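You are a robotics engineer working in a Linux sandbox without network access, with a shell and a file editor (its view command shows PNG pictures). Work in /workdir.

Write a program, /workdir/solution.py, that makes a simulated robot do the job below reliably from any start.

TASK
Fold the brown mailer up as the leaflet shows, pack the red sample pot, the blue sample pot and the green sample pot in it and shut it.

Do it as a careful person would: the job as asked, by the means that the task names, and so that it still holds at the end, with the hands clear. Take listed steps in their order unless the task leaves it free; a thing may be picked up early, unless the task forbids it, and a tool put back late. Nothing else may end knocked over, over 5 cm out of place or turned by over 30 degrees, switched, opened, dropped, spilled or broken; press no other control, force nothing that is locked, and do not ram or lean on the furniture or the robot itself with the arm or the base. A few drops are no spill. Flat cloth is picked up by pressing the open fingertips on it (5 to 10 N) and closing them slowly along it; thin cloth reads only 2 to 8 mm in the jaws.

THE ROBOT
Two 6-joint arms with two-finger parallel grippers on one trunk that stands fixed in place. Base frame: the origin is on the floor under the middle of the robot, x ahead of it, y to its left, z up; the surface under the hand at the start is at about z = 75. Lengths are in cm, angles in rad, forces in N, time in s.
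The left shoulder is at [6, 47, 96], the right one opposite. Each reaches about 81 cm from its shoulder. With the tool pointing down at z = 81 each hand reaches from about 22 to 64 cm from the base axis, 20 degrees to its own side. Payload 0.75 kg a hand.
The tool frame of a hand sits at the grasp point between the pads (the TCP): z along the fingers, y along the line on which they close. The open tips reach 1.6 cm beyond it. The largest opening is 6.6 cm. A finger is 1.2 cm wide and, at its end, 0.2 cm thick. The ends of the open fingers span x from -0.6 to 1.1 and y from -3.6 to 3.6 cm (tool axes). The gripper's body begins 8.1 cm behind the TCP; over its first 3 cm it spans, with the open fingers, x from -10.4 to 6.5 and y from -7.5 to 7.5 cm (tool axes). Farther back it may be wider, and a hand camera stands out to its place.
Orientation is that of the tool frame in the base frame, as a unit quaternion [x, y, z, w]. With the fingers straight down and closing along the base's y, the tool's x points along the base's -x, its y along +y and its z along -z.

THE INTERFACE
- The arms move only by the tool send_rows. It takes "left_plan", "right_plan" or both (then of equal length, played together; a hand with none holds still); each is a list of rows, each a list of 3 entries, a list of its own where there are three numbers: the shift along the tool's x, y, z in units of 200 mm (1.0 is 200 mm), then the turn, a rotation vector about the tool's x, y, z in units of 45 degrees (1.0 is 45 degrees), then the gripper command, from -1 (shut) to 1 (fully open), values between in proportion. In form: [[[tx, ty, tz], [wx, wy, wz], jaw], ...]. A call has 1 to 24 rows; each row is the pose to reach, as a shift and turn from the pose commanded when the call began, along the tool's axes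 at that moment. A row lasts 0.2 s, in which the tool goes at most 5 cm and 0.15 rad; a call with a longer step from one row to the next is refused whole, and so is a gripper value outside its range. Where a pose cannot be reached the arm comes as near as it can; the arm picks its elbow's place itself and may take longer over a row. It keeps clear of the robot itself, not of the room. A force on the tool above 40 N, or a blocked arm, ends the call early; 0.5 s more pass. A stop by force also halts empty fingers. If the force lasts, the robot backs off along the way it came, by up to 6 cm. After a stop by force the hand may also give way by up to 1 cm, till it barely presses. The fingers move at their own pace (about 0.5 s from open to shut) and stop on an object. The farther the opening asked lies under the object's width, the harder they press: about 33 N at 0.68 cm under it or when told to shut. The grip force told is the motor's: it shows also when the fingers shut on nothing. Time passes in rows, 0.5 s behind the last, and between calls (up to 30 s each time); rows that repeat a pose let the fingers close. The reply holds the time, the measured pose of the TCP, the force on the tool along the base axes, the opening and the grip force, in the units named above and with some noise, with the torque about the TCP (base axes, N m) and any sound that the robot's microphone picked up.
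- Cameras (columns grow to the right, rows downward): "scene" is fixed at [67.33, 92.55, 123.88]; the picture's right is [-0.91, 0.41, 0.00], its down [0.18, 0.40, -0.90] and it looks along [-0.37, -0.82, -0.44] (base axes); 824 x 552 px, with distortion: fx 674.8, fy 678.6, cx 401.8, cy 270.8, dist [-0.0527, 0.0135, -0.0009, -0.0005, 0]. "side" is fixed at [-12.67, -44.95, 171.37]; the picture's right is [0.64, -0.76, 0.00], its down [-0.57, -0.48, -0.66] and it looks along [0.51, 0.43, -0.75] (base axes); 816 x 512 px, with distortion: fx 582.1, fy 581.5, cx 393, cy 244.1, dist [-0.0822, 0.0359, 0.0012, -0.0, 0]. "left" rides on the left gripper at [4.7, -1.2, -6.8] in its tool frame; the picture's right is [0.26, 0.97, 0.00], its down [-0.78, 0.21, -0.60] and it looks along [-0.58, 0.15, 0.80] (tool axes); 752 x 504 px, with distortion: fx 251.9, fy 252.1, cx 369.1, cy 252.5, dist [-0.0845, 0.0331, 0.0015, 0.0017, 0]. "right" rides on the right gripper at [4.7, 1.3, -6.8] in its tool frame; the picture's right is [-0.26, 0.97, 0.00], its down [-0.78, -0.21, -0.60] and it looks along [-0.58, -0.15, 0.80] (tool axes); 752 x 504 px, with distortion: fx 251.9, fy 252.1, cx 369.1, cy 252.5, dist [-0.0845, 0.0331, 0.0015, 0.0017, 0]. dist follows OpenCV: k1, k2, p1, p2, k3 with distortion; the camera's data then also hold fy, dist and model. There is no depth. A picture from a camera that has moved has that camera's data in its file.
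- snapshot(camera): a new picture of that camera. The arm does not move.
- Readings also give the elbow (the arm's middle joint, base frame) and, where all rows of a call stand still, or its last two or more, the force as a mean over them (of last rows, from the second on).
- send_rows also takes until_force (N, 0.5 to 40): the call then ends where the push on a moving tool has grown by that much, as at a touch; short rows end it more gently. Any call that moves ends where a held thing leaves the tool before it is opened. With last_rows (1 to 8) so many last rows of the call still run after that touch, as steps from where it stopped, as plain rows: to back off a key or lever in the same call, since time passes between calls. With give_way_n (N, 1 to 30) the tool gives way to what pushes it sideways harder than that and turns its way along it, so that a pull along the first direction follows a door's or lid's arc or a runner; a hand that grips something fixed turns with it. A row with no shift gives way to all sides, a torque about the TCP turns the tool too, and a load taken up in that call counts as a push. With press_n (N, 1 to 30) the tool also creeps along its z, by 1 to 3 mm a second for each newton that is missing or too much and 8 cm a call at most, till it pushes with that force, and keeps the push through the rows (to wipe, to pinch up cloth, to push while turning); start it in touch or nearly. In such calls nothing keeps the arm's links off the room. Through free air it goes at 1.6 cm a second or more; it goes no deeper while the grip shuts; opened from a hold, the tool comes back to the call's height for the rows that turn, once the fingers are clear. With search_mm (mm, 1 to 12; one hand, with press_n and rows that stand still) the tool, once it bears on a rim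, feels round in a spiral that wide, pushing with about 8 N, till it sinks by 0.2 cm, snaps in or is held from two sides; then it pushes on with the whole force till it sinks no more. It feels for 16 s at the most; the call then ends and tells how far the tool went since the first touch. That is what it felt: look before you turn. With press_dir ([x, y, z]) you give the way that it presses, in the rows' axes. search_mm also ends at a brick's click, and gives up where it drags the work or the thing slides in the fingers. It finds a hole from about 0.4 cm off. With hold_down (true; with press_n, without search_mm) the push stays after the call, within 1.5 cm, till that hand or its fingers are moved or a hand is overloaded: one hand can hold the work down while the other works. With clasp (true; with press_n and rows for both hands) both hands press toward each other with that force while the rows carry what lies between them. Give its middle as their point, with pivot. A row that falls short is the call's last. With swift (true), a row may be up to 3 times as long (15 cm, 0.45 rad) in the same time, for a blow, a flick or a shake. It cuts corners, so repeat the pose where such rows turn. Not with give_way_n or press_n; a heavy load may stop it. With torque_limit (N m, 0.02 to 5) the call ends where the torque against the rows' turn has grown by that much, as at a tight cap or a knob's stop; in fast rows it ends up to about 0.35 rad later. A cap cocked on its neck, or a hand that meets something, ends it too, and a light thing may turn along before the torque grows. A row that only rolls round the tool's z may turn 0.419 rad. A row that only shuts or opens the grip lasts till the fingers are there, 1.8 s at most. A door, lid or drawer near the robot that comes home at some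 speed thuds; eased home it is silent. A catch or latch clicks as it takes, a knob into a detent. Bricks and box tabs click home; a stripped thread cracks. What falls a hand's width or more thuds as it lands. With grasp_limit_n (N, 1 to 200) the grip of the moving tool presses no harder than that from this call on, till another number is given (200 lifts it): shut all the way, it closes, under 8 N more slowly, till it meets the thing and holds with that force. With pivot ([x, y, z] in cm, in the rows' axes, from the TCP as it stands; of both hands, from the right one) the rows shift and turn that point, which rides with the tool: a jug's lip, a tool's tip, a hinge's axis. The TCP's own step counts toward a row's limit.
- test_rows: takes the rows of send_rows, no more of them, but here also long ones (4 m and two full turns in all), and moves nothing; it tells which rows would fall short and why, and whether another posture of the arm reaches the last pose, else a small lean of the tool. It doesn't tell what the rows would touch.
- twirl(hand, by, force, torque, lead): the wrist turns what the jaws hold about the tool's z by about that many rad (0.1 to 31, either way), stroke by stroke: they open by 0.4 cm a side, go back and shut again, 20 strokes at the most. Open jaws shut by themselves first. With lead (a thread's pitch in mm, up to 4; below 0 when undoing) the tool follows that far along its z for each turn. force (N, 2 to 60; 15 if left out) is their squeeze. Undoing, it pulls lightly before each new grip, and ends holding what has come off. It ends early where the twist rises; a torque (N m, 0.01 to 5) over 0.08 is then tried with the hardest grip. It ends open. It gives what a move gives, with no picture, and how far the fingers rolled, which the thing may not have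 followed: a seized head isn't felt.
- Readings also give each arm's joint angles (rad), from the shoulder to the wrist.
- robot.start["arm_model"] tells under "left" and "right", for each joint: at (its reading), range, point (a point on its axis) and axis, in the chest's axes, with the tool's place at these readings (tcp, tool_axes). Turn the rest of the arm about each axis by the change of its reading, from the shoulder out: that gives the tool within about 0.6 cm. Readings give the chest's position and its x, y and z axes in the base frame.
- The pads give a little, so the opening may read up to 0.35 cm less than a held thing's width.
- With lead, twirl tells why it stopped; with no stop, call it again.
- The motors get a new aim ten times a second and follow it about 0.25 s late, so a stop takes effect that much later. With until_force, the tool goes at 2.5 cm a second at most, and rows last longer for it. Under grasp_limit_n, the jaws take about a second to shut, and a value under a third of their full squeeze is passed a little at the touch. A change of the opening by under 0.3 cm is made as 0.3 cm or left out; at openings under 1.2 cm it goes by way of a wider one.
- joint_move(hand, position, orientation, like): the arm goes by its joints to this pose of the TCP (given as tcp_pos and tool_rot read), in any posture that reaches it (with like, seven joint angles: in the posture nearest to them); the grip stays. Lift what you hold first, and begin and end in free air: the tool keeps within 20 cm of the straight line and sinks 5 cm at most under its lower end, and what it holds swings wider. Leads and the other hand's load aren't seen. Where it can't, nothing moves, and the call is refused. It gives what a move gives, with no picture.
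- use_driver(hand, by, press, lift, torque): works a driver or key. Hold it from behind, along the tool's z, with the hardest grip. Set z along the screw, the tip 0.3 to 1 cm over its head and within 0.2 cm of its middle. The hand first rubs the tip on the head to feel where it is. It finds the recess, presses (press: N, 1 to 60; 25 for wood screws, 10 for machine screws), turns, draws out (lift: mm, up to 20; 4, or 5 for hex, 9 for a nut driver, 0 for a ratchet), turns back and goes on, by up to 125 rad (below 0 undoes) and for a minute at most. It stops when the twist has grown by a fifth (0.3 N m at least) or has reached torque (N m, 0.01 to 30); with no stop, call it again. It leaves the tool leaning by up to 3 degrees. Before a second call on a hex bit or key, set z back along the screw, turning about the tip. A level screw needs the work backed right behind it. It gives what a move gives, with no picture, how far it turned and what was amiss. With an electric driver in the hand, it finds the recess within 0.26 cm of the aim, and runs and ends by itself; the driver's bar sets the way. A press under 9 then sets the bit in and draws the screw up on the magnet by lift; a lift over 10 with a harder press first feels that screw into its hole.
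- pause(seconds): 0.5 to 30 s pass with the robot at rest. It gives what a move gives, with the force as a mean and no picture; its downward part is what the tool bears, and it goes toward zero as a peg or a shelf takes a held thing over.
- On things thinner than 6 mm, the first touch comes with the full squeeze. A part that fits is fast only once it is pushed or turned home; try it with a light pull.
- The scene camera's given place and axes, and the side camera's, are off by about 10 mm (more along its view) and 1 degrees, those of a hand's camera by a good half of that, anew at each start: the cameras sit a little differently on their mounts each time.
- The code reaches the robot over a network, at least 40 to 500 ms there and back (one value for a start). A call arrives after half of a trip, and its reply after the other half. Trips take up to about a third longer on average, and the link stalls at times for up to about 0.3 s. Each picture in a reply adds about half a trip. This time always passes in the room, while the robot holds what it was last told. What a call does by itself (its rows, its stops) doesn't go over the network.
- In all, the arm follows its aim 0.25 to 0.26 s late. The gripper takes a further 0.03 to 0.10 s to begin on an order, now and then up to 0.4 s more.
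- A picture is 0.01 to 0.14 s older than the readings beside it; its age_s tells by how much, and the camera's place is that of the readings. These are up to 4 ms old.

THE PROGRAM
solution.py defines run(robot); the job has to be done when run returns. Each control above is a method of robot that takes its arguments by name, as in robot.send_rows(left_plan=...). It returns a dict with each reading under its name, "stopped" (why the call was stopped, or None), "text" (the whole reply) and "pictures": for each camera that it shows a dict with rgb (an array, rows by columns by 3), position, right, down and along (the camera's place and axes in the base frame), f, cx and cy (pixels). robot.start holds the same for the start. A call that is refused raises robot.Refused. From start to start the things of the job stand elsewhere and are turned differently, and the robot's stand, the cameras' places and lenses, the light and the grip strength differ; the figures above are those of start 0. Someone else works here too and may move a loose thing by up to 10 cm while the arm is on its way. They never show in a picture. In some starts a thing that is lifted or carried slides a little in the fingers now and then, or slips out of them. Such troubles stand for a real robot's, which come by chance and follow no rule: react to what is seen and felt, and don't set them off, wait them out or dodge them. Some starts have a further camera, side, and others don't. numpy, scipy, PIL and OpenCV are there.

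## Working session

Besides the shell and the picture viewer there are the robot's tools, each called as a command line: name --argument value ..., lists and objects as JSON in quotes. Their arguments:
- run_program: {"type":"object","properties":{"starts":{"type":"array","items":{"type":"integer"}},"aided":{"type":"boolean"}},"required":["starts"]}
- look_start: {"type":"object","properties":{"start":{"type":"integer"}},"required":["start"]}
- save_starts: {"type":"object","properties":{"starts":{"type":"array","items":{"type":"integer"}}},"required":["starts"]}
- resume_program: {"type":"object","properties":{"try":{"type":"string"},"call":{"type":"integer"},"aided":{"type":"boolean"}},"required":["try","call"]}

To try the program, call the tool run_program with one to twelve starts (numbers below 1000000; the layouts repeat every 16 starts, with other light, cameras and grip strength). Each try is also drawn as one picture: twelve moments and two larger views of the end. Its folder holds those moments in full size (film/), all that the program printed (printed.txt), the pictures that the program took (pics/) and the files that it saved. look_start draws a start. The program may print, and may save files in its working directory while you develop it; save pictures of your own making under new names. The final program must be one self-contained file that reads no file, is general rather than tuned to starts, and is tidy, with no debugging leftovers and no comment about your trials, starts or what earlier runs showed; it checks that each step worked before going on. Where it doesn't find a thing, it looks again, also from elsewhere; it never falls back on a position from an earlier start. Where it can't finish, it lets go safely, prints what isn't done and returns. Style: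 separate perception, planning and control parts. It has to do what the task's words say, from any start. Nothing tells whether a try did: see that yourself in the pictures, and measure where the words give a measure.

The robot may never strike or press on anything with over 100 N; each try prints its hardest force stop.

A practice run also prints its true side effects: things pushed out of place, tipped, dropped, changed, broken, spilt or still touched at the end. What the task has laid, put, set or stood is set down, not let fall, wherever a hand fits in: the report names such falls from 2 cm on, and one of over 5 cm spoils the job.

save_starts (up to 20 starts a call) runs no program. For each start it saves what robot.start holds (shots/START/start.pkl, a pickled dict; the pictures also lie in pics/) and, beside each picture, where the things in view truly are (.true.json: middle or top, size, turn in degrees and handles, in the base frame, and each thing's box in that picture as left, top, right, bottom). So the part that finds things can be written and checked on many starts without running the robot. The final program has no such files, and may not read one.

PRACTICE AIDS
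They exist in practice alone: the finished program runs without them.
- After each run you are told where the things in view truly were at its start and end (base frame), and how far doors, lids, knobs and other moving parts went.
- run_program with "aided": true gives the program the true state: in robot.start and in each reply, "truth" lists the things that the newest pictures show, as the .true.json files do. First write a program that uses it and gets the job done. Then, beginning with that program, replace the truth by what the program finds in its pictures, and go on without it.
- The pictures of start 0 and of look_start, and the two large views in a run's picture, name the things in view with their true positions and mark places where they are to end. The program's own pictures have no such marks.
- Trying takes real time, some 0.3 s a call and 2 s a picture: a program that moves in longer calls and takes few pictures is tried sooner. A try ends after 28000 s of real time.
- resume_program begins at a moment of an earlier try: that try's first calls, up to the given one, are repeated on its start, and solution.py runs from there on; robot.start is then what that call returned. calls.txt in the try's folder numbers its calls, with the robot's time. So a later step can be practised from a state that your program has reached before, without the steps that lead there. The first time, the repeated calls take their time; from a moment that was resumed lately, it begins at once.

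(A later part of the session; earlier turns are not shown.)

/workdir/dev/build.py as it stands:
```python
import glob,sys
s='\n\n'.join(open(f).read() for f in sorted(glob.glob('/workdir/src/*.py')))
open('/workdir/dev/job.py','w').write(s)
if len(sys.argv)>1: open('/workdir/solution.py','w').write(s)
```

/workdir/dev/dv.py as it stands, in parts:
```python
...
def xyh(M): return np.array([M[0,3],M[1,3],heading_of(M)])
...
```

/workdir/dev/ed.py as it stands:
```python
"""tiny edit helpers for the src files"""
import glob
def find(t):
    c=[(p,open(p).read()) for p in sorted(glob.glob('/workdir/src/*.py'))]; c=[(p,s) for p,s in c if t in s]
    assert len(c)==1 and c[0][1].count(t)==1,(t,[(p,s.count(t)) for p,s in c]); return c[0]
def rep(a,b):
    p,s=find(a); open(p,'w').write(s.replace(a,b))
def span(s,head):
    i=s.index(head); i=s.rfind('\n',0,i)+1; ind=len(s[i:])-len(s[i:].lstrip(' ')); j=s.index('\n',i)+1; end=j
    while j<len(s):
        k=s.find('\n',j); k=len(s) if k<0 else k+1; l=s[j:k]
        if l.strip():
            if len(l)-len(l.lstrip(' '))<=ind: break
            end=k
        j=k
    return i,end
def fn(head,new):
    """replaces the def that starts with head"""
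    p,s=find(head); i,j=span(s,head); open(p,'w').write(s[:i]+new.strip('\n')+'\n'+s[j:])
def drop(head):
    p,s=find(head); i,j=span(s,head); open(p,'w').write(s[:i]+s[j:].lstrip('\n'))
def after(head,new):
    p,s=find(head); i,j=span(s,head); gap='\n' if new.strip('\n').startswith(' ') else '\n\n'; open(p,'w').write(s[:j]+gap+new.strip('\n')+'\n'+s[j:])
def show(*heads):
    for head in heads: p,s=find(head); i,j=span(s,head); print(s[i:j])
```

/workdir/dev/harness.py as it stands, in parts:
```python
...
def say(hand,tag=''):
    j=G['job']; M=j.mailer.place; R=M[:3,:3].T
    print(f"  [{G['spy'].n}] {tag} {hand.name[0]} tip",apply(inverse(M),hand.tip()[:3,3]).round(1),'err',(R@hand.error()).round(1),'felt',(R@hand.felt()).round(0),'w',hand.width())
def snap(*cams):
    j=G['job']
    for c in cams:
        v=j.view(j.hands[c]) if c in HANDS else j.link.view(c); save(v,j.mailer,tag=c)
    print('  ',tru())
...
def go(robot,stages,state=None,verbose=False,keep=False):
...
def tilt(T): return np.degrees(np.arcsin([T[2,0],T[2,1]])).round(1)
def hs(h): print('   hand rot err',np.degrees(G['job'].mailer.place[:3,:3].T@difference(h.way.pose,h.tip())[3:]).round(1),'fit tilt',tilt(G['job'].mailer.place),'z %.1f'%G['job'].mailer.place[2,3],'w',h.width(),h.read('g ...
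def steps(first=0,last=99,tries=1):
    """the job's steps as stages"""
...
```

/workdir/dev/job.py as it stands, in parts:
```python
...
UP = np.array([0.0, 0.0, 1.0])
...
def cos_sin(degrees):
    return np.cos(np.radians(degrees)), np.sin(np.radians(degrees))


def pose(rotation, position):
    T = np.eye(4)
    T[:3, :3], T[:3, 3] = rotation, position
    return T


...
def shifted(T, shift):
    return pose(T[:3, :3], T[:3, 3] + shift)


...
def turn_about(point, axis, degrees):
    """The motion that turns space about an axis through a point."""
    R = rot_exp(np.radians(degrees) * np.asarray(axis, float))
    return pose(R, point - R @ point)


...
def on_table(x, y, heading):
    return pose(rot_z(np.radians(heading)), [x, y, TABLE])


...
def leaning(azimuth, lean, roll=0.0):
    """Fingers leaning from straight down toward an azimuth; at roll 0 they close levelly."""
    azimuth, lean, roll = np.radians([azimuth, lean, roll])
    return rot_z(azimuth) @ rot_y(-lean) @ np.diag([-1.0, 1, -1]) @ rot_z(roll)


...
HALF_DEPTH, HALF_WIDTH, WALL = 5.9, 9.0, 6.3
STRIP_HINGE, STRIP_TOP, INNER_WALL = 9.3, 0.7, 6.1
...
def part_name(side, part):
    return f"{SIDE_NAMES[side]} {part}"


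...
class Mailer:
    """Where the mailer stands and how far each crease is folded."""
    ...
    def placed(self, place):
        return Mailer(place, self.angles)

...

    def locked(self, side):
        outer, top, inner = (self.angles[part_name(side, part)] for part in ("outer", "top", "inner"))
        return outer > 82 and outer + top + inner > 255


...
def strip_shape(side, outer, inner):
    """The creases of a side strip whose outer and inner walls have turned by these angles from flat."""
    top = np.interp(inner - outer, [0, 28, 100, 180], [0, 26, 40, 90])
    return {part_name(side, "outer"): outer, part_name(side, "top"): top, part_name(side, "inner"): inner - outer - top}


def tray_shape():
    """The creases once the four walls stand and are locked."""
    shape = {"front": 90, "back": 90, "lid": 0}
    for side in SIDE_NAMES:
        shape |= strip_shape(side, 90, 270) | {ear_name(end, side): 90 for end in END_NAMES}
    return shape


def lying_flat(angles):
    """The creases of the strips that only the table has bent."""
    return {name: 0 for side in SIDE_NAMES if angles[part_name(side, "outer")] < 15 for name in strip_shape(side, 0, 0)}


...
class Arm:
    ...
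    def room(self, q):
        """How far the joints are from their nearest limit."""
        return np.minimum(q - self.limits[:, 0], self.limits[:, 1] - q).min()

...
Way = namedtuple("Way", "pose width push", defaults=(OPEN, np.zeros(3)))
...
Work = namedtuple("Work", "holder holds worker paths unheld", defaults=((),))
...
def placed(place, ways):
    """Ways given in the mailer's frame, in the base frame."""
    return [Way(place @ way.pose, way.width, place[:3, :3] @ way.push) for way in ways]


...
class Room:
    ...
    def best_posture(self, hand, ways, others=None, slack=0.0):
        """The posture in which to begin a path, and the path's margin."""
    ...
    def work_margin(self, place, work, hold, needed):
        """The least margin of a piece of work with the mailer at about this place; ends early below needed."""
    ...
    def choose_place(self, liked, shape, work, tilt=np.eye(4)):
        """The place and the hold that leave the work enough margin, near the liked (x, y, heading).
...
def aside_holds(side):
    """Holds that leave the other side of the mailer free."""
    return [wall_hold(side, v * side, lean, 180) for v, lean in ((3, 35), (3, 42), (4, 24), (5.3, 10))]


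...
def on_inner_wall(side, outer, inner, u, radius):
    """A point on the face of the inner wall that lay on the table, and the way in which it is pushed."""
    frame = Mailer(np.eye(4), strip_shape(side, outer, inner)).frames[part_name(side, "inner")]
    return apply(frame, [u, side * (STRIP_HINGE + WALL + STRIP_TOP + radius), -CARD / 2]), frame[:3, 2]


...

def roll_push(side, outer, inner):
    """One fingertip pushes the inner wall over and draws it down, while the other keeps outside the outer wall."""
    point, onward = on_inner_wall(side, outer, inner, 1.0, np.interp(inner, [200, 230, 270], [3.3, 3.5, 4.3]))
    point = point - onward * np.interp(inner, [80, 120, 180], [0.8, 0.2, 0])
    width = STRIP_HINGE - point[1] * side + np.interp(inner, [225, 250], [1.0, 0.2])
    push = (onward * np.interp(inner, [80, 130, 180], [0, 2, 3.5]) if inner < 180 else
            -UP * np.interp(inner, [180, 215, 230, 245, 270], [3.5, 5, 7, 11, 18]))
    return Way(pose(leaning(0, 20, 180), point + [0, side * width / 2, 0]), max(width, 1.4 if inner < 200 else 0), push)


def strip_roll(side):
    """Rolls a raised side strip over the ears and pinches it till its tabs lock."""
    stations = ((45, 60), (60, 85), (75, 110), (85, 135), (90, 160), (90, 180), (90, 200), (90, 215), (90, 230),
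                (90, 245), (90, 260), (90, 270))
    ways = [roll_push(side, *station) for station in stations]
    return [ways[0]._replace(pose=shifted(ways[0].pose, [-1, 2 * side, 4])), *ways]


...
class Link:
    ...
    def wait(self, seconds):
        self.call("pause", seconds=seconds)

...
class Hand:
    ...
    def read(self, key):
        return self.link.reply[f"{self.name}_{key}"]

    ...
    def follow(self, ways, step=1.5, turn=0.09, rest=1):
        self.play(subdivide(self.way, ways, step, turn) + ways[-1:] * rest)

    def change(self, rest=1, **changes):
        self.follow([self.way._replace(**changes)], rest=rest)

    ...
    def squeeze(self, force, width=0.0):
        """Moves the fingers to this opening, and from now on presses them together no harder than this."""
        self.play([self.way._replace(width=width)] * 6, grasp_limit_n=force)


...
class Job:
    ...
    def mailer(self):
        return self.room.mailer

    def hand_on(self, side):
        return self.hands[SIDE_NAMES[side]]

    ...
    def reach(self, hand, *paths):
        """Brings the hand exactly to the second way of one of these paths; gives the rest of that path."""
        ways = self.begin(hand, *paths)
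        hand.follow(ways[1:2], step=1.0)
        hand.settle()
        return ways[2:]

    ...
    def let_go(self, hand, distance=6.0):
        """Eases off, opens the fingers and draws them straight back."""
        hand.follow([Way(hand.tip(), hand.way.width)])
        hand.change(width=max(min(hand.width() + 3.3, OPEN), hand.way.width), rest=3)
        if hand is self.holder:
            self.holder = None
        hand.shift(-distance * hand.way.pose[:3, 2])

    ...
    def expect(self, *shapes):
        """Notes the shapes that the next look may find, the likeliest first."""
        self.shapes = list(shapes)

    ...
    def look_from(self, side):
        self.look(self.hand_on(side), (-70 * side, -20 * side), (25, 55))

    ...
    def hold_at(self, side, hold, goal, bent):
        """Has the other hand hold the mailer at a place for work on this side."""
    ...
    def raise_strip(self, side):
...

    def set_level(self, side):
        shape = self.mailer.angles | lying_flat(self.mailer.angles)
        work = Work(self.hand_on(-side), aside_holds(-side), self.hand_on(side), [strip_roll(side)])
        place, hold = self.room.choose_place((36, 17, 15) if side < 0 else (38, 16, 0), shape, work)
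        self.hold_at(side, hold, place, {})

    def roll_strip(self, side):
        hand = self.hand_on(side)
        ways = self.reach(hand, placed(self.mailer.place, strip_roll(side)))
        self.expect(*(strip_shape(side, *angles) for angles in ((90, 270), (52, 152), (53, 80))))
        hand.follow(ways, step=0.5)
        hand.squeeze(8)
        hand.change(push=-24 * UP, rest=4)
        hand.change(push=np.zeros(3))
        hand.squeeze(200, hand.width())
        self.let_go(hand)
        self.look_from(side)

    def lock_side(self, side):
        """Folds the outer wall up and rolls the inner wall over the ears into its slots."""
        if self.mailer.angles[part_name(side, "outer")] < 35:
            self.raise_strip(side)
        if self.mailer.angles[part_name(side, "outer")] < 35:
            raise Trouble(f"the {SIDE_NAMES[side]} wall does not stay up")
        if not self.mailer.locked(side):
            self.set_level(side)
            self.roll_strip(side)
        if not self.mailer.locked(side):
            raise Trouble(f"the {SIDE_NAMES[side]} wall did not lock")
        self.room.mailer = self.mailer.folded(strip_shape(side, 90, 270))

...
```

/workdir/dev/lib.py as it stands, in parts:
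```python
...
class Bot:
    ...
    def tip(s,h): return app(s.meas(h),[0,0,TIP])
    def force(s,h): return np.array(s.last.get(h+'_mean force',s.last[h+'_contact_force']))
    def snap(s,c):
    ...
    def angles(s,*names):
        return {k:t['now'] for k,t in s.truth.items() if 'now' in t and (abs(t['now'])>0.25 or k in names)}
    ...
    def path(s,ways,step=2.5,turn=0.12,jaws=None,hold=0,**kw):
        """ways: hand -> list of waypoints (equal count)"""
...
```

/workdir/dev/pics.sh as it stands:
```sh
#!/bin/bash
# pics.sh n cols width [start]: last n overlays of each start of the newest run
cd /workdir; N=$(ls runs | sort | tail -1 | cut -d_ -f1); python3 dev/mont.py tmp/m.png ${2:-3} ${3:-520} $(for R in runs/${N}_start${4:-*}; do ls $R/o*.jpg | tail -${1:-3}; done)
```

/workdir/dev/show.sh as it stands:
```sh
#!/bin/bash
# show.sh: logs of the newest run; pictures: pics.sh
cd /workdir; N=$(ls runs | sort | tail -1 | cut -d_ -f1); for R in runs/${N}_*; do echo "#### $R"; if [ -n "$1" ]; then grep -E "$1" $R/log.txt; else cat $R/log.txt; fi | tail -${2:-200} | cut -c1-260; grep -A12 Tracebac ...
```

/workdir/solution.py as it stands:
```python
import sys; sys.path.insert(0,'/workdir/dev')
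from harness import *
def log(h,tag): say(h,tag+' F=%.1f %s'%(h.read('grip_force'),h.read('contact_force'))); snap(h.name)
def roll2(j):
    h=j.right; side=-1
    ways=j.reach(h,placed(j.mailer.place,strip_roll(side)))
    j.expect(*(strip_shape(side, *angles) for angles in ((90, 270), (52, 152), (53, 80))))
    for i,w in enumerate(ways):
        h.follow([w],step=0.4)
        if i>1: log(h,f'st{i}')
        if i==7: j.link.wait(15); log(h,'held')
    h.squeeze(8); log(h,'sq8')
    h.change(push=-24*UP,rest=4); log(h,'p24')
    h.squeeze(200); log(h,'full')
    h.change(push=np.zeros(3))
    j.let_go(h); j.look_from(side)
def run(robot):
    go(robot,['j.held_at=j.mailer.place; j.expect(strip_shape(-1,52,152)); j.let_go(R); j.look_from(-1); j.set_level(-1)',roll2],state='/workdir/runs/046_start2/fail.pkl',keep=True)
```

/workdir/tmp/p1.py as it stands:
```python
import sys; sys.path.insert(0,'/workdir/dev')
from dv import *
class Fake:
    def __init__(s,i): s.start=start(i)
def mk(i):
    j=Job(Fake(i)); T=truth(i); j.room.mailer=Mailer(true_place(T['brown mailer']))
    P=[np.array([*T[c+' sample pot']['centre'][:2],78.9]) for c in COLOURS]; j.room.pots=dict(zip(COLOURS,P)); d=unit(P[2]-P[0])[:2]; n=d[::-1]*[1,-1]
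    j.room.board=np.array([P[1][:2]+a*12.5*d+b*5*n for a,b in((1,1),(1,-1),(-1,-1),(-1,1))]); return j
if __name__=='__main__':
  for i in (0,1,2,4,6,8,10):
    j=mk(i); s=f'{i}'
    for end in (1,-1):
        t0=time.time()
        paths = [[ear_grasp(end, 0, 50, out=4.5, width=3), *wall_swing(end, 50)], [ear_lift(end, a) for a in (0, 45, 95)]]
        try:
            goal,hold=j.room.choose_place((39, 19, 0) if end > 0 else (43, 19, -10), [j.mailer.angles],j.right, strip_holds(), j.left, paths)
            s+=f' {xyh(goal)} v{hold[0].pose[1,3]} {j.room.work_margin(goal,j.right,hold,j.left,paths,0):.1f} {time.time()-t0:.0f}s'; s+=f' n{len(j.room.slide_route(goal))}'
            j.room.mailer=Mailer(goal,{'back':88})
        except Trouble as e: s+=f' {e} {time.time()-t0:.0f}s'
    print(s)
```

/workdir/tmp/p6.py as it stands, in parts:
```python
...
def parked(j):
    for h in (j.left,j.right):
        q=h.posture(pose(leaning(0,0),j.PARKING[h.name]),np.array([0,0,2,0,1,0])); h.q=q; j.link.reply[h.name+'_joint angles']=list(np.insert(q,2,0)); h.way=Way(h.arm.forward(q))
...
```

resume_program --try "046_start2" --call 357 --aided true

```text
start 2: the program ran to its end; ended at 771 s after 56 calls; force stops 1, the hardest at 49 N; side effects: samples board was pushed out of place; mailer front is still touched; mailer right inner is still touched; picture: runs/052_start2/film.png
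truly, at the start (base frame, cm): brown mailer middle [34.0, 26.7, 75.1], turned -91.0 degrees; red sample pot middle [35.1, -16.3, 77.2], turned -5.0 degrees; brown mailer inside top [34.4, 26.7, 75.3], turned -91.0 degrees; blue sample pot middle [35.7, -8.8, 77.2], turned -5.0 degrees; green sample pot middle [36.3, -1.3, 77.2], turned -5.0 degrees; brown mailer back wall middle [43.1, 26.6, 75.1], turned to -0.0 degrees (shut 90.0, open 0.0); brown mailer left outer wall middle [34.2, 39.2, 75.1], turned to -0.0 degrees (shut 90.0, open 0.0); brown mailer left back ear middle [43.1, 38.2, 75.1], turned to 0.0 degrees (shut 90.0, open 0.0); brown mailer front wall middle [25.0, 26.8, 75.1], turned to 0.0 degrees (shut 90.0, open 0.0); brown mailer left wall top middle [34.2, 42.7, 75.1], turned to 0.0 degrees (shut 90.0, open 0.0); brown mailer left front ear middle [25.2, 38.4, 75.1], turned to -0.0 degrees (shut 90.0, open 0.0); brown mailer lid middle [51.9, 26.5, 75.1], turned to -0.0 degrees (shut 90.0, open 0.0); brown mailer left inner wall middle [34.2, 46.1, 75.1], turned to 0.0 degrees (shut 90.0, open 0.0); brown mailer right outer wall middle [33.8, 14.2, 75.1], turned to -0.0 degrees (shut 90.0, open 0.0); sample board middle [35.7, -8.8, 75.2], turned -5.0 degrees; brown mailer right back ear middle [42.8, 15.0, 75.1], turned to 0.0 degrees (shut 90.0, open 0.0)
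truly, at the end (base frame, cm): brown mailer middle [31.8, 12.5, 75.1], turned -80.0 degrees; red sample pot middle [34.4, -21.1, 77.2], turned -8.0 degrees; brown mailer inside top [32.2, 12.5, 75.3], turned -80.0 degrees; blue sample pot middle [35.4, -13.8, 77.2], turned -8.0 degrees; green sample pot middle [36.3, -6.7, 77.2], turned -8.0 degrees; brown mailer right inner wall middle [33.4, 3.0, 81.3], turned to 65.8 degrees (shut 90.0, open 0.0); brown mailer front wall middle [26.0, 11.5, 78.3], turned to 89.8 degrees (shut 90.0, open 0.0); brown mailer right wall top middle [33.9, -0.1, 80.7], turned to 52.8 degrees (shut 90.0, open 0.0); brown mailer right front ear middle [29.6, 4.1, 78.2], turned to 114.1 degrees (shut 90.0, open 0.0); brown mailer right back ear middle [36.9, 5.4, 78.4], turned to 116.8 degrees (shut 90.0, open 0.0); brown mailer right outer wall middle [33.6, 1.5, 77.8], turned to 56.0 degrees (shut 90.0, open 0.0); brown mailer left front ear middle [24.2, 22.9, 78.2], turned to 3.7 degrees (shut 90.0, open 0.0); brown mailer right lid wing middle [40.7, 3.3, 87.2], turned to 0.1 degrees (shut 90.0, open 0.0); brown mailer left outer wall middle [29.7, 24.8, 75.2], turned to 0.8 degrees (shut 90.0, open 0.0); brown mailer back wall middle [37.9, 13.5, 78.3], turned to 84.0 degrees (shut 90.0, open 0.0); brown mailer lid middle [38.9, 13.7, 87.1], turned to -0.7 degrees (shut 90.0, open 0.0)
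truly, parts that move: brown mailer back wall turns from 90 (shut) to 0 (open) degrees: -0 at the start, -0 to 84 on the way, 84 at the end; brown mailer left outer wall turns from 90 (shut) to 0 (open) degrees: -0 at the start, -0 to 1.3 on the way, 0.8 at the end; brown mailer left back ear turns from 90 (shut) to 0 (open) degrees: 0 at the start, 0 to 5.5 on the way, 5.5 at the end; brown mailer front wall turns from 90 (shut) to 0 (open) degrees: 0 at the start, 0 to 90.3 on the way, 89.8 at the end; brown mailer left wall top turns from 90 (shut) to 0 (open) degrees: 0 at the start, 0 to 1.2 on the way, 1.1 at the end; brown mailer left front ear turns from 90 (shut) to 0 (open) degrees: -0 at the start, -0 to 3.8 on the way, 3.7 at the end; brown mailer lid turns from 90 (shut) to 0 (open) degrees: -0 at the start, -0.7 to -0 on the way, -0.7 at the end; brown mailer left inner wall turns from 90 (shut) to 0 (open) degrees: 0 at the start, 0 to 1.2 on the way, 1.2 at the end
```

```bash
cd /workdir; dev/show.sh | sed 's/lbe=[-0-9]* lfe=[-0-9]* //'
```

```text
#### runs/052_start2
  [364] look#1 m=1.00 e=297 [37.7 14.1 -6.1] tilt [-1.1  0.4] front=92 back=85 lid=-4 tuck=3 lw=-3 rbe=91 rfe=90 rw=4 ro=51 rt=51 ri=47 | TRUE [37.3, 14.0] -6.0 tilt0 front=90 back=82 lbe=6 lfe=4 rbe=90 rfe=90 ro=52 rt=38 ri=58
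  place [32.  12.5  8. ]
  [381] grip l tip [-5.9  4.1  3.5] err [-0.  -0.1 -0. ] felt [-0.  1.  9.] w 0.18
  [387] look#2 m=0.99 e=197 [32.2 12.4  8.6] tilt [0.5 0. ] front=92 back=84 lid=-4 tuck=3 lw=-3 rbe=91 rfe=90 rw=4 ro=51 rt=51 ri=47 | TRUE [31.7, 12.3] 9.0 tilt1 front=90 back=81 lbe=6 lfe=4 rbe=90 rfe=90 ro=52 rt=38 ri=58
== j.held_at=j.mailer.place; j.expect(strip_shape(-1,52,152)); j.let_go(R); j.look_from(-1); j.set_level(-1) done: call 388 t=729 cpu=8
  [398] st2 F=0.0 [-3.5, -10.7, 0.4] r tip [ 0.2 -8.3  9. ] err [ 0.8 -0.5  0.6] felt [-0. -0. -0.] w 2.88
   TRUE [31.6, 12.3] 9.0 tilt0 front=90 back=81 rbe=87 rfe=90 ro=51 rt=38 ri=58
  [400] st3 F=0.1 [-4.3, -10.1, 0.6] r tip [ 0.2 -7.8  7.7] err [ 0.8 -0.3  0.6] felt [ 1.  1. -1.] w 4.38
   TRUE [31.6, 12.3] 9.0 tilt0 front=90 back=81 rbe=87 rfe=90 ro=51 rt=39 ri=61
  [402] st4 F=0.1 [-0.8, -1.4, 1.0] r tip [ 0.8 -8.1  6.5] err [0.2 0.2 0.6] felt [-0.  0. -0.] w 4.68
   TRUE [31.6, 12.3] 9.0 tilt0 front=90 back=81 rbe=87 rfe=89 ro=46 rt=45 ri=71
  [404] st5 F=1.3 [-2.4, -1.4, 14.8] r tip [ 0.8 -8.   6.3] err [ 0.2  0.1 -0.4] felt [ 2.  3. -5.] w 4.71
   TRUE [31.6, 12.3] 9.0 tilt0 front=90 back=81 rbe=89 rfe=89 ro=45 rt=49 ri=70
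  [406] st6 F=1.6 [-2.9, 1.5, 23.7] r tip [ 0.7 -7.6  6.3] err [ 0.3 -0.5 -1.3] felt [ 3.  3. -9.] w 4.47
   TRUE [31.6, 12.3] 9.0 tilt0 front=90 back=82 rbe=101 rfe=89 ro=50 rt=54 ri=65
  [408] st7 F=2.4 [-6.5, -7.9, 32.0] r tip [ 0.8 -7.4  6.3] err [ 0.2 -0.8 -2.2] felt [  3.   3. -10.] w 3.9
   TRUE [31.7, 12.3] 9.0 tilt0 front=89 back=83 rbe=110 rfe=97 ro=54 rt=56 ri=63
  [410] held F=1.4 [-5.4, -6.2, 29.2] r tip [ 0.9 -7.4  6.5] err [ 0.1 -0.8 -2.3] felt [ 3.  3. -9.] w 3.87
   TRUE [31.7, 12.4] 9.0 tilt0 front=90 back=84 rbe=111 rfe=100 ro=54 rt=56 ri=63
  [412] send_rows stopped in row 3 (right hand): the force on the tool passed its limit at 49 N (the readings are from after the stop); the commanded pose is now the measured one []
FAILED <function roll2 at 0x7fe7d1c3a840> Trouble('a move was stopped: stopped in row 3 (right hand): the force on the tool passed its limit at 49 N (the readings are from after the stop); the commanded pose is now the measured one') ['g:42', 'follow:1448', 'p
   TRUE [31.8, 12.5] 10.0 tilt0 front=90 back=84 rbe=118 rfe=116 ro=56 rt=53 ri=65
```

```bash
cd /workdir; cat > tmp/e1.py <<'E'
import sys; sys.path.insert(0,'dev')
from ed import *
fn('def roll_push(','''
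def roll_push(side, outer, inner):
    """One fingertip pushes the inner wall over and draws it down, while the other keeps outside the outer wall."""
    point, onward = on_inner_wall(side, outer, inner, 1.0, np.interp(inner, [200, 230, 270], [3.3, 3.5, 4.1]))
    point = point - onward * np.interp(inner, [80, 120, 180], [0.8, 0.2, 0])
    beyond = STRIP_HINGE + WALL * cos_sin(outer)[0] + np.interp(inner, [225, 250], [1.0, 0.2])
    width = max(beyond - point[1] * side, 1.4 if inner < 200 else 0)
    inward = np.interp(outer, [50, 90], [0, 2.2]) * np.interp(inner, [200, 230], [1, 0])
    down = np.interp(inner, [110, 180, 215, 230, 245, 270], [0, 3.5, 5, 7, 10, 13])
    return Way(pose(leaning(0, 20, 180), point + [0, side * width / 2, 0]), width, np.array([0, -side * inward, -down]))
''')
fn('def strip_roll(','''
def strip_roll(side, outer=53, inner=80):
    """Rolls a side strip, raised to these angles, over the ears and pinches it till its tabs lock."""
    upright = inner + 108 - outer
    ways = [roll_push(side, *station) for station in np.linspace((outer, inner), (90, upright), 4)]
    ways += [roll_push(side, 90, angle) for angle in (160, 180, 200, 215, 230, 245, 260, 270) if angle > upright + 4]
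    away = -on_inner_wall(side, outer, inner, 0, 0)[1]
    return [Way(shifted(ways[0].pose, shift), ways[0].width) for shift in (2 * away + 4 * UP, 1.2 * away)] + ways
''')
rep('placed(self.mailer.place, strip_roll(side)))\n        self.expect','placed(self.mailer.place, strip_roll(side, *self.mailer.strip(side))))\n        self.expect')
fn('def locked(','''
    def strip(self, side):
        """How far the outer and the inner wall on this side have turned from flat."""
        outer, top, inner = (self.angles[part_name(side, part)] for part in ("outer", "top", "inner"))
        return outer, outer + top + inner

    def locked(self, side):
        outer, inner = self.strip(side)
        return outer > 82 and inner > 255
''')
E
python3 tmp/e1.py; python3 dev/build.py; python3 - <<'E'
import sys; sys.path.insert(0,'/workdir/dev')
from dv import *
for a in ((53,80),(51,149)):
    for w in strip_roll(-1,*a): print(w.pose[:3,3],round(w.width,2),w.push)
E
sed -i 's/strip_roll(side)))/strip_roll(side,*j.mailer.strip(side))))/; s/if i>1: log/if 1: log/; s/if i==7/if i==5/; s/-24\*UP/-20*UP/' solution.py
```

```text
[  1.   -17.41  12.6 ] 1.4 [0. 0. 0.]
[  1.   -16.63   8.74] 1.4 [0. 0. 0.]
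[  1.   -15.44   8.95] 1.4 [ 0.    0.17 -0.  ]
[  1.   -12.79   9.94] 1.4 [ 0.    0.84 -0.  ]
[  1.   -10.49  10.11] 2.31 [ 0.    1.52 -0.33]
[ 1.   -8.57  9.61] 3.46 [ 0.    2.2  -1.25]
[ 1.   -8.09  8.36] 4.42 [ 0.   2.2 -2.5]
[ 1.   -7.93  7.15] 4.73 [ 0.   2.2 -3.5]
[ 1.   -7.97  5.95] 4.66 [ 0.    2.2  -4.36]
[ 1.   -8.08  5.02] 4.45 [ 0.   1.1 -5. ]
[ 1.   -8.22  4.16] 3.84 [ 0.  0. -7.]
[ 1.   -8.29  3.33] 2.74 [  0.   0. -10.]
[ 1.   -8.64  2.66] 1.73 [  0.    0.  -11.8]
[ 1.   -8.97  2.35] 1.05 [  0.   0. -13.]
[  1.   -13.44  13.38] 3.71 [0. 0. 0.]
[  1.   -13.03   8.69] 3.71 [0. 0. 0.]
[  1.   -12.41   7.66] 3.71 [ 0.    0.06 -1.95]
[  1.   -10.87   7.36] 4.39 [ 0.    0.77 -2.9 ]
[ 1.   -9.38  6.62] 4.68 [ 0.    1.49 -3.8 ]
[ 1.   -8.    5.57] 4.6 [ 0.    1.76 -4.61]
[ 1.   -8.08  5.02] 4.45 [ 0.   1.1 -5. ]
[ 1.   -8.22  4.16] 3.84 [ 0.  0. -7.]
[ 1.   -8.29  3.33] 2.74 [  0.   0. -10.]
[ 1.   -8.64  2.66] 1.73 [  0.    0.  -11.8]
[ 1.   -8.97  2.35] 1.05 [  0.   0. -13.]
```

resume_program --try "046_start2" --call 357 --aided true

```text
start 2: the program ran to its end; ended at 761 s after 51 calls; force stops 1, the hardest at 45 N; side effects: samples board was pushed out of place; mailer front is still touched; mailer right side is still touched; mailer right inner is still touched; picture: runs/053_start2/film.png
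truly, at the start (base frame, cm): brown mailer middle [34.0, 26.7, 75.1], turned -91.0 degrees; red sample pot middle [35.1, -16.3, 77.2], turned -5.0 degrees; brown mailer inside top [34.4, 26.7, 75.3], turned -91.0 degrees; blue sample pot middle [35.7, -8.8, 77.2], turned -5.0 degrees; green sample pot middle [36.3, -1.3, 77.2], turned -5.0 degrees; brown mailer back wall middle [43.1, 26.6, 75.1], turned to -0.0 degrees (shut 90.0, open 0.0); brown mailer left outer wall middle [34.2, 39.2, 75.1], turned to -0.0 degrees (shut 90.0, open 0.0); brown mailer left back ear middle [43.1, 38.2, 75.1], turned to 0.0 degrees (shut 90.0, open 0.0); brown mailer front wall middle [25.0, 26.8, 75.1], turned to 0.0 degrees (shut 90.0, open 0.0); brown mailer left wall top middle [34.2, 42.7, 75.1], turned to 0.0 degrees (shut 90.0, open 0.0); brown mailer left front ear middle [25.2, 38.4, 75.1], turned to -0.0 degrees (shut 90.0, open 0.0); brown mailer lid middle [51.9, 26.5, 75.1], turned to -0.0 degrees (shut 90.0, open 0.0); brown mailer left inner wall middle [34.2, 46.1, 75.1], turned to 0.0 degrees (shut 90.0, open 0.0); brown mailer right outer wall middle [33.8, 14.2, 75.1], turned to -0.0 degrees (shut 90.0, open 0.0); sample board middle [35.7, -8.8, 75.2], turned -5.0 degrees; brown mailer right back ear middle [42.8, 15.0, 75.1], turned to 0.0 degrees (shut 90.0, open 0.0)
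truly, at the end (base frame, cm): brown mailer middle [31.5, 12.2, 75.2], turned -81.0 degrees; red sample pot middle [34.4, -21.1, 77.2], turned -8.0 degrees; brown mailer inside top [31.9, 12.2, 75.3], turned -81.0 degrees; green sample pot middle [36.3, -6.7, 77.2], turned -8.0 degrees; brown mailer right wall top middle [32.9, 3.2, 81.8], turned to 32.3 degrees (shut 90.0, open 0.0); brown mailer right inner wall middle [32.5, 5.8, 80.1], turned to 95.3 degrees (shut 90.0, open 0.0); brown mailer right outer wall middle [33.0, 3.0, 78.3], turned to 90.4 degrees (shut 90.0, open 0.0); brown mailer right front ear middle [29.7, 2.9, 78.2], turned to 91.5 degrees (shut 90.0, open 0.0); brown mailer front wall middle [25.7, 11.3, 78.3], turned to 89.7 degrees (shut 90.0, open 0.0); brown mailer left front ear middle [24.0, 22.7, 78.2], turned to 3.7 degrees (shut 90.0, open 0.0); brown mailer right lid wing middle [39.3, 2.8, 87.3], turned to -1.4 degrees (shut 90.0, open 0.0); brown mailer left outer wall middle [29.5, 24.5, 75.2], turned to 0.5 degrees (shut 90.0, open 0.0); brown mailer back wall middle [37.4, 13.1, 78.3], turned to 89.5 degrees (shut 90.0, open 0.0); brown mailer lid middle [37.6, 13.2, 87.2], turned to -1.4 degrees (shut 90.0, open 0.0); brown mailer left wall top middle [29.0, 28.0, 75.2], turned to 1.1 degrees (shut 90.0, open 0.0); brown mailer left back ear middle [35.3, 24.5, 78.2], turned to 5.4 degrees (shut 90.0, open 0.0)
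truly, parts that move: brown mailer back wall turns from 90 (shut) to 0 (open) degrees: -0 at the start, -0 to 91.7 on the way, 89.5 at the end; brown mailer left outer wall turns from 90 (shut) to 0 (open) degrees: -0 at the start, -0 to 1.3 on the way, 0.5 at the end; brown mailer left back ear turns from 90 (shut) to 0 (open) degrees: 0 at the start, 0 to 5.5 on the way, 5.4 at the end; brown mailer front wall turns from 90 (shut) to 0 (open) degrees: 0 at the start, 0 to 90.3 on the way, 89.7 at the end; brown mailer left wall top turns from 90 (shut) to 0 (open) degrees: 0 at the start, 0 to 1.2 on the way, 1.1 at the end; brown mailer left front ear turns from 90 (shut) to 0 (open) degrees: -0 at the start, -0 to 3.8 on the way, 3.7 at the end; brown mailer lid turns from 90 (shut) to 0 (open) degrees: -0 at the start, -1.4 to -0 on the way, -1.4 at the end; brown mailer left inner wall turns from 90 (shut) to 0 (open) degrees: 0 at the start, 0 to 1.2 on the way, 1.2 at the end
```

```bash
cd /workdir; dev/show.sh | sed 's/lbe=[-0-9]* lfe=[-0-9]* //'
```

```text
#### runs/053_start2
  [364] look#1 m=0.99 e=293 [37.6 14.2 -6. ] tilt [-1.3  0.6] front=92 back=85 lid=-4 tuck=3 lw=-3 rbe=91 rfe=90 rw=4 ro=51 rt=51 ri=47 | TRUE [37.3, 14.0] -6.0 tilt0 front=90 back=82 lbe=6 lfe=4 rbe=90 rfe=90 ro=52 rt=38 ri=58
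  place [32.  12.5  8. ]
  [379] grip l tip [-5.9  4.1  3.5] err [ 0.  -0.1 -0. ] felt [-1.  3. 13.] w 0.18
  [384] look#2 m=1.00 e=246 [32.  12.2  8.5] tilt [-0.1  0.4] front=92 back=84 lid=-4 tuck=3 lw=-3 rbe=91 rfe=90 rw=4 ro=51 rt=51 ri=47 | TRUE [31.4, 12.1] 9.0 tilt0 front=90 back=81 lbe=6 lfe=4 rbe=90 rfe=90 ro=52 rt=38 ri=58
== j.held_at=j.mailer.place; j.expect(strip_shape(-1,52,152)); j.let_go(R); j.look_from(-1); j.set_level(-1) done: call 385 t=723 cpu=7
  [391] st0 F=0.0 [-4.4, -9.4, 0.6] r tip [  0.8 -12.6   7.3] err [0.2 0.1 0.4] felt [-0.  0.  0.] w 3.69
   TRUE [31.4, 12.1] 9.0 tilt0 front=90 back=81 rbe=87 rfe=90 ro=51 rt=41 ri=63
  [393] st1 F=0.0 [-3.6, -9.6, 1.0] r tip [  0.4 -10.8   6.8] err [ 0.6 -0.1  0.6] felt [-1. -1.  2.] w 4.38
   TRUE [31.4, 12.1] 9.0 tilt0 front=90 back=81 rbe=90 rfe=90 ro=64 rt=45 ri=68
  [395] st2 F=0.1 [-2.5, -10.8, 3.8] r tip [ 0.3 -8.9  6.3] err [ 0.7 -0.5  0.4] felt [-0. -0. -1.] w 4.68
   TRUE [31.4, 12.1] 9.0 tilt0 front=90 back=89 rbe=130 rfe=90 ro=82 rt=45 ri=67
  [397] st3 F=0.9 [-3.8, -15.2, 10.0] r tip [ 0.1 -7.4  5.7] err [ 0.9 -0.6 -0.1] felt [ 0.  1. -1.] w 4.71
   TRUE [31.4, 12.1] 9.0 tilt0 front=90 back=92 rbe=138 rfe=90 rw=-3 ro=87 rt=37 ri=75
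  [399] st4 F=3.6 [-1.2, 2.1, 20.1] r tip [ 0.2 -7.4  5.6] err [ 0.8 -0.7 -0.6] felt [ 1.  1. -3.] w 4.53
   TRUE [31.4, 12.1] 9.0 tilt0 front=90 back=92 rbe=138 rfe=90 rw=-3 ro=88 rt=26 ri=86
  [401] st5 F=15.8 [-2.2, 4.9, 27.0] r tip [ 0.3 -7.3  5.5] err [ 0.7 -1.  -1.4] felt [ 2.  1. -7.] w 4.32
   TRUE [31.4, 12.1] 9.0 tilt0 front=90 back=92 rbe=138 rfe=92 rw=-3 ro=90 rt=11 ri=100
  [403] held F=11.0 [-0.9, 2.4, 17.6] r tip [ 0.3 -7.4  5.2] err [ 0.7 -0.8 -1. ] felt [ 0. -1. -4.] w 4.17
   TRUE [31.4, 12.2] 9.0 tilt0 front=90 back=92 rbe=138 rfe=90 rw=-3 ro=90 rt=14 ri=104
  [405] st6 F=31.2 [-3.7, -4.3, 36.5] r tip [ 0.3 -7.5  5.1] err [ 0.7 -0.8 -1.7] felt [ 2.  2. -7.] w 3.72
   TRUE [31.4, 12.2] 9.0 tilt0 front=89 back=92 rbe=138 rfe=112 rw=-4 ro=91 ri=119
  [407] send_rows stopped in row 3 (right hand): the force on the tool passed its limit at 45 N (the readings are from after the stop); the commanded pose is now the measured one []
FAILED <function roll2 at 0x7f531473a840> Trouble('a move was stopped: stopped in row 3 (right hand): the force on the tool passed its limit at 45 N (the readings are from after the stop); the commanded pose is now the measured one') ['g:42', 'follow:1455', 'p
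   TRUE [31.5, 12.1] 9.0 tilt0 front=90 back=90 rbe=138 rfe=92 ro=90 rt=31 ri=94
```

```bash
cd /workdir
cat > tmp/p9.py <<'E'
import sys; sys.path.insert(0,'/workdir/tmp')
from p6 import *
def rolled(side,lean,roll,u0):
    return [Way(pose(leaning(0,lean,roll),w.pose[:3,3]+[u0-1.0,0,0]),w.width,w.push) for w in strip_roll(side)]
for i in map(int,sys.argv[1:]):
  side=-1; j=mk(i); print(i,'board',j.room.board.round(0).tolist(),[p[:2].round(0).tolist() for p in j.room.pots.values()])
  for lean,roll,u0,t in ((26,180,2.0,0),(20,180,1,10),(26,180,2.0,8)):
        j=mk(i); parked(j); shape=tray_shape()|strip_shape(side,52,80)|(strip_shape(1,0,0)|{'left back ear':5,'left front ear':5} if side<0 else {})
        j.room.mailer=Mailer(on_table(30,30,0),shape); t0=time.time()
        work = Work(j.hand_on(-side), aside_holds(-side), j.hand_on(side), [rolled(side,lean,roll,u0)])
        try:
            place,hold=j.room.choose_place((36, 17, 15), shape, work, turn_about(np.array([0,-9.45,0]),[1,0,0],t))
            print(' ',lean,roll,t,xyh(place),hold[-1].pose[1,3],'m%.1f'%j.room.work_margin(place,work,hold,0),j.room.best_posture(work.worker,placed(place,work.paths[0]))[0],'%.0fs'%(time.time()-t0),flush=True)
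        except Trouble as e: print(' ',lean,roll,t,e)
E
(python3 tmp/p9.py 0 2 10 > tmp/a.txt &  python3 tmp/p9.py 6 8 > tmp/b.txt; wait); cat tmp/a.txt tmp/b.txt; python3 - <<'E'
import sys; sys.path.insert(0,'/workdir/tmp')
from p1 import *
for i in range(16):
    j=mk(i); print(i,xyh(j.mailer.place).round(0),'board ymax %.1f'%j.room.board[:,1].max(),j.room.board[np.argsort(-j.room.board[:,1])[:2]].round(0).tolist())
E
```

```text
0 board [[44.0, -6.0], [44.0, 4.0], [19.0, 4.0], [19.0, -6.0]] [[24.0, -1.0], [32.0, -1.0], [39.0, -1.0]]
  26 180 0 no room to work on the mailer
  20 180 10 [32.02 16.86  8.  ] 3.0 m1.5 [ 1.06  0.49  1.55 -0.25  0.76 -2.03] 5s
  26 180 8 [34.01 16.91  8.  ] 3.0 m1.1 [ 1.06  0.54  1.49 -0.4   0.76 -1.95] 9s
2 board [[42.0, 3.0], [32.0, 4.0], [30.0, -21.0], [40.0, -22.0]] [[35.0, -16.0], [36.0, -9.0], [36.0, -1.0]]
  26 180 0 [32.  15.5 15. ] 5.3 m0.7 [ 1.09  0.58  1.37 -0.42  0.92 -2.11] 9s
  20 180 10 [32.02 16.86  8.  ] 3.0 m1.5 [ 1.06  0.49  1.55 -0.25  0.76 -2.03] 1s
  26 180 8 [32.02 16.91 15.  ] 4.0 m1.4 [ 1.04  0.54  1.49 -0.34  0.72 -2.12] 2s
10 board [[27.0, -22.0], [37.0, -23.0], [39.0, 2.0], [29.0, 2.0]] [[34.0, -3.0], [33.0, -10.0], [32.0, -18.0]]
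  26 180 0 [34. 14.  8.] 3.0 m0.9 [ 1.08  0.55  1.43 -0.45  0.94 -1.97] 12s
  20 180 10 [34.02 15.36  8.  ] 3.0 m1.7 [ 1.01  0.49  1.57 -0.23  0.75 -2.1 ] 1s
  26 180 8 [34.01 15.41  8.  ] 3.0 m1.7 [ 1.04  0.5   1.56 -0.41  0.73 -1.95] 1s
6 board [[49.0, -13.0], [50.0, -3.0], [26.0, 0.0], [24.0, -10.0]] [[30.0, -6.0], [37.0, -6.0], [45.0, -7.0]]
  26 180 0 [34.  12.5  8. ] 4.0 m1.5 [ 1.07  0.51  1.5  -0.46  0.91 -1.97] 2s
  20 180 10 [34.04 15.36 15.  ] 3.0 m1.6 [ 0.95  0.53  1.49 -0.14  0.75 -2.34] 0s
  26 180 8 [34.02 15.41 15.  ] 4.0 m1.6 [ 0.99  0.54  1.5  -0.31  0.7  -2.19] 0s
8 board [[48.0, -7.0], [49.0, 3.0], [24.0, 6.0], [23.0, -4.0]] [[28.0, 0.0], [36.0, -1.0], [43.0, -1.0]]
  26 180 0 no room to work on the mailer
  20 180 10 [32.02 18.36  8.  ] 3.0 m0.9 [ 1.08  0.53  1.48 -0.25  0.79 -2.02] 11s
  26 180 8 [34.02 16.91 15.  ] 3.0 m1.1 [ 1.    0.57  1.43 -0.31  0.73 -2.18] 11s
0 [ 29.  30. -30.] board ymax 4.2 [[19.0, 4.0], [44.0, 4.0]]
1 [ 33.  17. -18.] board ymax -5.1 [[37.0, -5.0], [27.0, -7.0]]
2 [34. 27. -1.] board ymax 4.1 [[32.0, 4.0], [42.0, 3.0]]
3 [42. 22.  0.] board ymax -5.9 [[46.0, -6.0], [22.0, -9.0]]
4 [30. 18. 65.] board ymax 6.6 [[55.0, 7.0], [62.0, -0.0]]
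5 [31. 20. -2.] board ymax -9.0 [[23.0, -9.0], [48.0, -9.0]]
6 [42. 24.  3.] board ymax 0.0 [[26.0, 0.0], [50.0, -3.0]]
7 [40. 14. 36.] board ymax -9.9 [[37.0, -10.0], [46.0, -16.0]]
8 [42. 24. 39.] board ymax 5.5 [[24.0, 6.0], [49.0, 3.0]]
9 [33. 17. 29.] board ymax -6.1 [[23.0, -6.0], [48.0, -8.0]]
10 [ 27.  32. -11.] board ymax 2.5 [[29.0, 2.0], [39.0, 2.0]]
11 [36. 10. 10.] board ymax -12.0 [[56.0, -12.0], [32.0, -14.0]]
12 [38. 12.  7.] board ymax -16.9 [[47.0, -17.0], [22.0, -18.0]]
13 [28.  9. 32.] board ymax -14.8 [[27.0, -15.0], [18.0, -18.0]]
14 [30. 17.  5.] board ymax -7.1 [[35.0, -7.0], [60.0, -9.0]]
15 [39. 15. 43.] board ymax -9.4 [[23.0, -9.0], [48.0, -13.0]]
```

```bash
cd /workdir; for d in $(ls runs | awk -F_ '$1>=30'); do a=$(stat -c %Y runs/$d/solution.py); b=$(stat -c %Y runs/$d/film.png 2>/dev/null); f=$(stat -c %W runs/$d/log.txt 2>/dev/null); echo $d birth $(date -d @$(stat -c %W runs/$d) +%T) sol $(date -d @$a +%T) log0 $(date -d @$f +%T) end $(date -d @$b +%T) calls $(wc -l < runs/$d/calls.txt) $(grep -o "state='[^']*'" runs/$d/solution.py | sed 's/.*runs//') $(tail -1 runs/$d/calls.txt | cut -c1-30); done; head -3 runs/053_start2/calls.txt
```

```text
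030_start0 birth 12:48:15 sol 12:48:15 log0 12:48:16 end 00:00:00 calls 110 110 136.8 s snapshot
030_start4 birth 12:48:15 sol 12:48:15 log0 12:48:16 end 00:00:00 calls 106 106 168.4 s snapshot
031_start0 birth 12:56:32 sol 12:56:32 log0 12:58:09 end 00:00:00 calls 71 /030_start0/s57.pkl' 71 94.7 s snapshot
032_start0 birth 13:01:04 sol 13:01:04 log0 13:01:06 end 00:00:00 calls 158 /030_start0/s57.pkl' 158 222.5 s snapshot
033_start0 birth 13:09:00 sol 13:09:00 log0 13:09:02 end 00:00:00 calls 135 /030_start0/s57.pkl' 135 194.1 s snapshot
034_start4 birth 13:17:19 sol 13:17:19 log0 13:19:32 end 00:00:00 calls 82 /030_start4/s53.pkl' 82 132.0 s snapshot
035_start0 birth 13:22:48 sol 13:22:48 log0 13:22:51 end 00:00:00 calls 122 /030_start0/s57.pkl' 122 172.8 s snapshot
036_start0 birth 13:29:15 sol 13:29:15 log0 13:32:44 end 00:00:00 calls 152 /035_start0/fail.pkl' 152 252.7 s snapshot
037_start0 birth 13:42:12 sol 13:42:12 log0 13:45:05 end 00:00:00 calls 253 /036_start0/s151.pkl' 253 439.5 s pause
038_start0 birth 13:53:42 sol 13:53:42 log0 14:00:02 end 00:00:00 calls 270 /037_start0/s253.pkl' 270 686.1 s pause
039_start0 birth 14:07:01 sol 14:07:01 log0 14:07:04 end 00:00:00 calls 271 /037_start0/s253.pkl' 271 478.7 s snapshot
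040_start0 birth 14:11:01 sol 14:11:01 log0 14:11:52 end 00:00:00 calls 287 /039_start0/s270.pkl' 287 516.2 s pause
041_start0 birth 14:16:39 sol 14:16:39 log0 14:16:41 end 00:00:00 calls 305 /037_start0/s253.pkl' 305 549.0 s pause
042_start0 birth 14:22:22 sol 14:22:22 log0 14:27:08 end 00:00:00 calls 338 /041_start0/s305.pkl' 338 605.0 s snapshot
043_start0 birth 14:35:38 sol 14:35:38 log0 14:35:40 end 00:00:00 calls 37 37 49.5 s snapshot
043_start4 birth 14:35:39 sol 14:35:39 log0 14:35:40 end 00:00:00 calls 38 38 61.5 s snapshot
043_start9 birth 14:35:39 sol 14:35:39 log0 14:35:40 end 00:00:00 calls 219 219 440.5 s snapshot
044_start0 birth 14:54:00 sol 14:54:00 log0 14:54:01 end 00:00:00 calls 92 92 189.2 s pause
044_start4 birth 14:54:00 sol 14:54:00 log0 14:54:01 end 00:00:00 calls 89 89 201.6 s pause
045_start0 birth 14:59:59 sol 14:59:59 log0 15:00:00 end 00:00:00 calls 39 39 54.1 s snapshot
045_start4 birth 15:00:05 sol 15:00:05 log0 15:00:06 end 00:00:00 calls 37 37 61.7 s snapshot
045_start9 birth 14:59:59 sol 14:59:59 log0 15:00:00 end 00:00:00 calls 166 166 319.0 s snapshot
046_start12 birth 15:34:16 sol 15:34:16 log0 15:34:17 end 00:00:00 calls 128 128 260.4 s snapshot
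046_start2 birth 15:34:16 sol 15:34:16 log0 15:34:17 end 00:00:00 calls 358 358 677.5 s snapshot
046_start3 birth 15:34:14 sol 15:34:14 log0 15:34:16 end 00:00:00 calls 217 217 441.0 s snapshot
046_start9 birth 15:34:17 sol 15:34:17 log0 15:34:18 end 00:00:00 calls 226 226 455.7 s snapshot
047_start3 birth 16:06:14 sol 16:06:14 log0 16:17:29 end 00:00:00 calls 238 /046_start3/s195.pkl' /046_start2/fail.pkl' 238 453.4 s pause
048_start2 birth 16:22:04 sol 16:22:04 log0 16:46:36 end 00:00:00 calls 402 /046_start3/s195.pkl' /046_start2/fail.pkl' 402 747.2 s snapshot
049_start2 birth 16:57:40 sol 16:57:40 log0 16:57:55 end 00:00:00 calls 379 /046_start2/fail.pkl' 379 698.9 s snapshot
050_start2 birth 17:05:23 sol 17:05:23 log0 17:05:35 end 00:00:00 calls 393 /046_start2/fail.pkl' 393 717.0 s snapshot
051_start2 birth 17:15:11 sol 17:15:11 log0 17:15:25 end 00:00:00 calls 406 /046_start2/fail.pkl' 406 761.6 s snapshot
052_start2 birth 17:19:24 sol 17:19:24 log0 17:19:34 end 00:00:00 calls 413 /046_start2/fail.pkl' 413 771.0 s snapshot
053_start2 birth 17:24:14 sol 17:24:14 log0 17:24:27 end 00:00:00 calls 408 /046_start2/fail.pkl' 408 760.9 s snapshot
1 0.2 s snapshot
2 1.3 s snapshot
3 2.8 s joint_move
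```

```bash
cd /workdir
cat > tmp/e1.py <<'E'
import sys; sys.path.insert(0,'dev')
from ed import *
fn('def set_level(','''
    def lower_side(self, side):
        """Sets this side down on the table; the right wall leans toward its hand, which is at the end of its reach."""
        shape = self.mailer.angles | lying_flat(self.mailer.angles)
        work = Work(self.hand_on(-side), aside_holds(-side), self.hand_on(side), [strip_roll(side)])
        tilt = turn_about(np.array([0, -STRIP_HINGE, 0]), [1, 0, 0], 9 if side < 0 else 0)
        place, hold = self.room.choose_place((35, 16, 10) if side < 0 else (38, 16, 0), shape, work, tilt)
        self.hold_at(side, hold, place, {})
''')
rep('self.set_level(side)','self.lower_side(side)')
E
python3 tmp/e1.py; python3 dev/build.py
cat > solution.py <<'E'
import sys; sys.path.insert(0,'/workdir/dev')
from harness import *
def log(h,tag): say(h,tag+' F=%.1f %s'%(h.read('grip_force'),h.read('contact_force'))); snap(h.name)
def roll2(j):
    h=j.right; side=-1
    ways=j.reach(h,placed(j.mailer.place,strip_roll(side,*j.mailer.strip(side))))
    j.expect(*(strip_shape(side, *angles) for angles in ((90, 270), (52, 152), (53, 80))))
    for i,w in enumerate(ways):
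        h.follow([w],step=0.4)
        if i>1: log(h,f'st{i}')
        if i==len(ways)-4: j.link.wait(10); log(h,'held')
    h.squeeze(8); log(h,'sq8')
    h.change(push=-20*UP,rest=4); log(h,'p20')
    h.squeeze(200); log(h,'full')
    h.change(push=np.zeros(3))
    j.let_go(h); j.look_from(side)
def run(robot):
    go(robot,steps(4,5,2)+['j.raise_strip(-1)','j.lower_side(-1)',roll2],state='/workdir/runs/046_start3/s195.pkl',keep=True)
E
```

```text
(no output)
```

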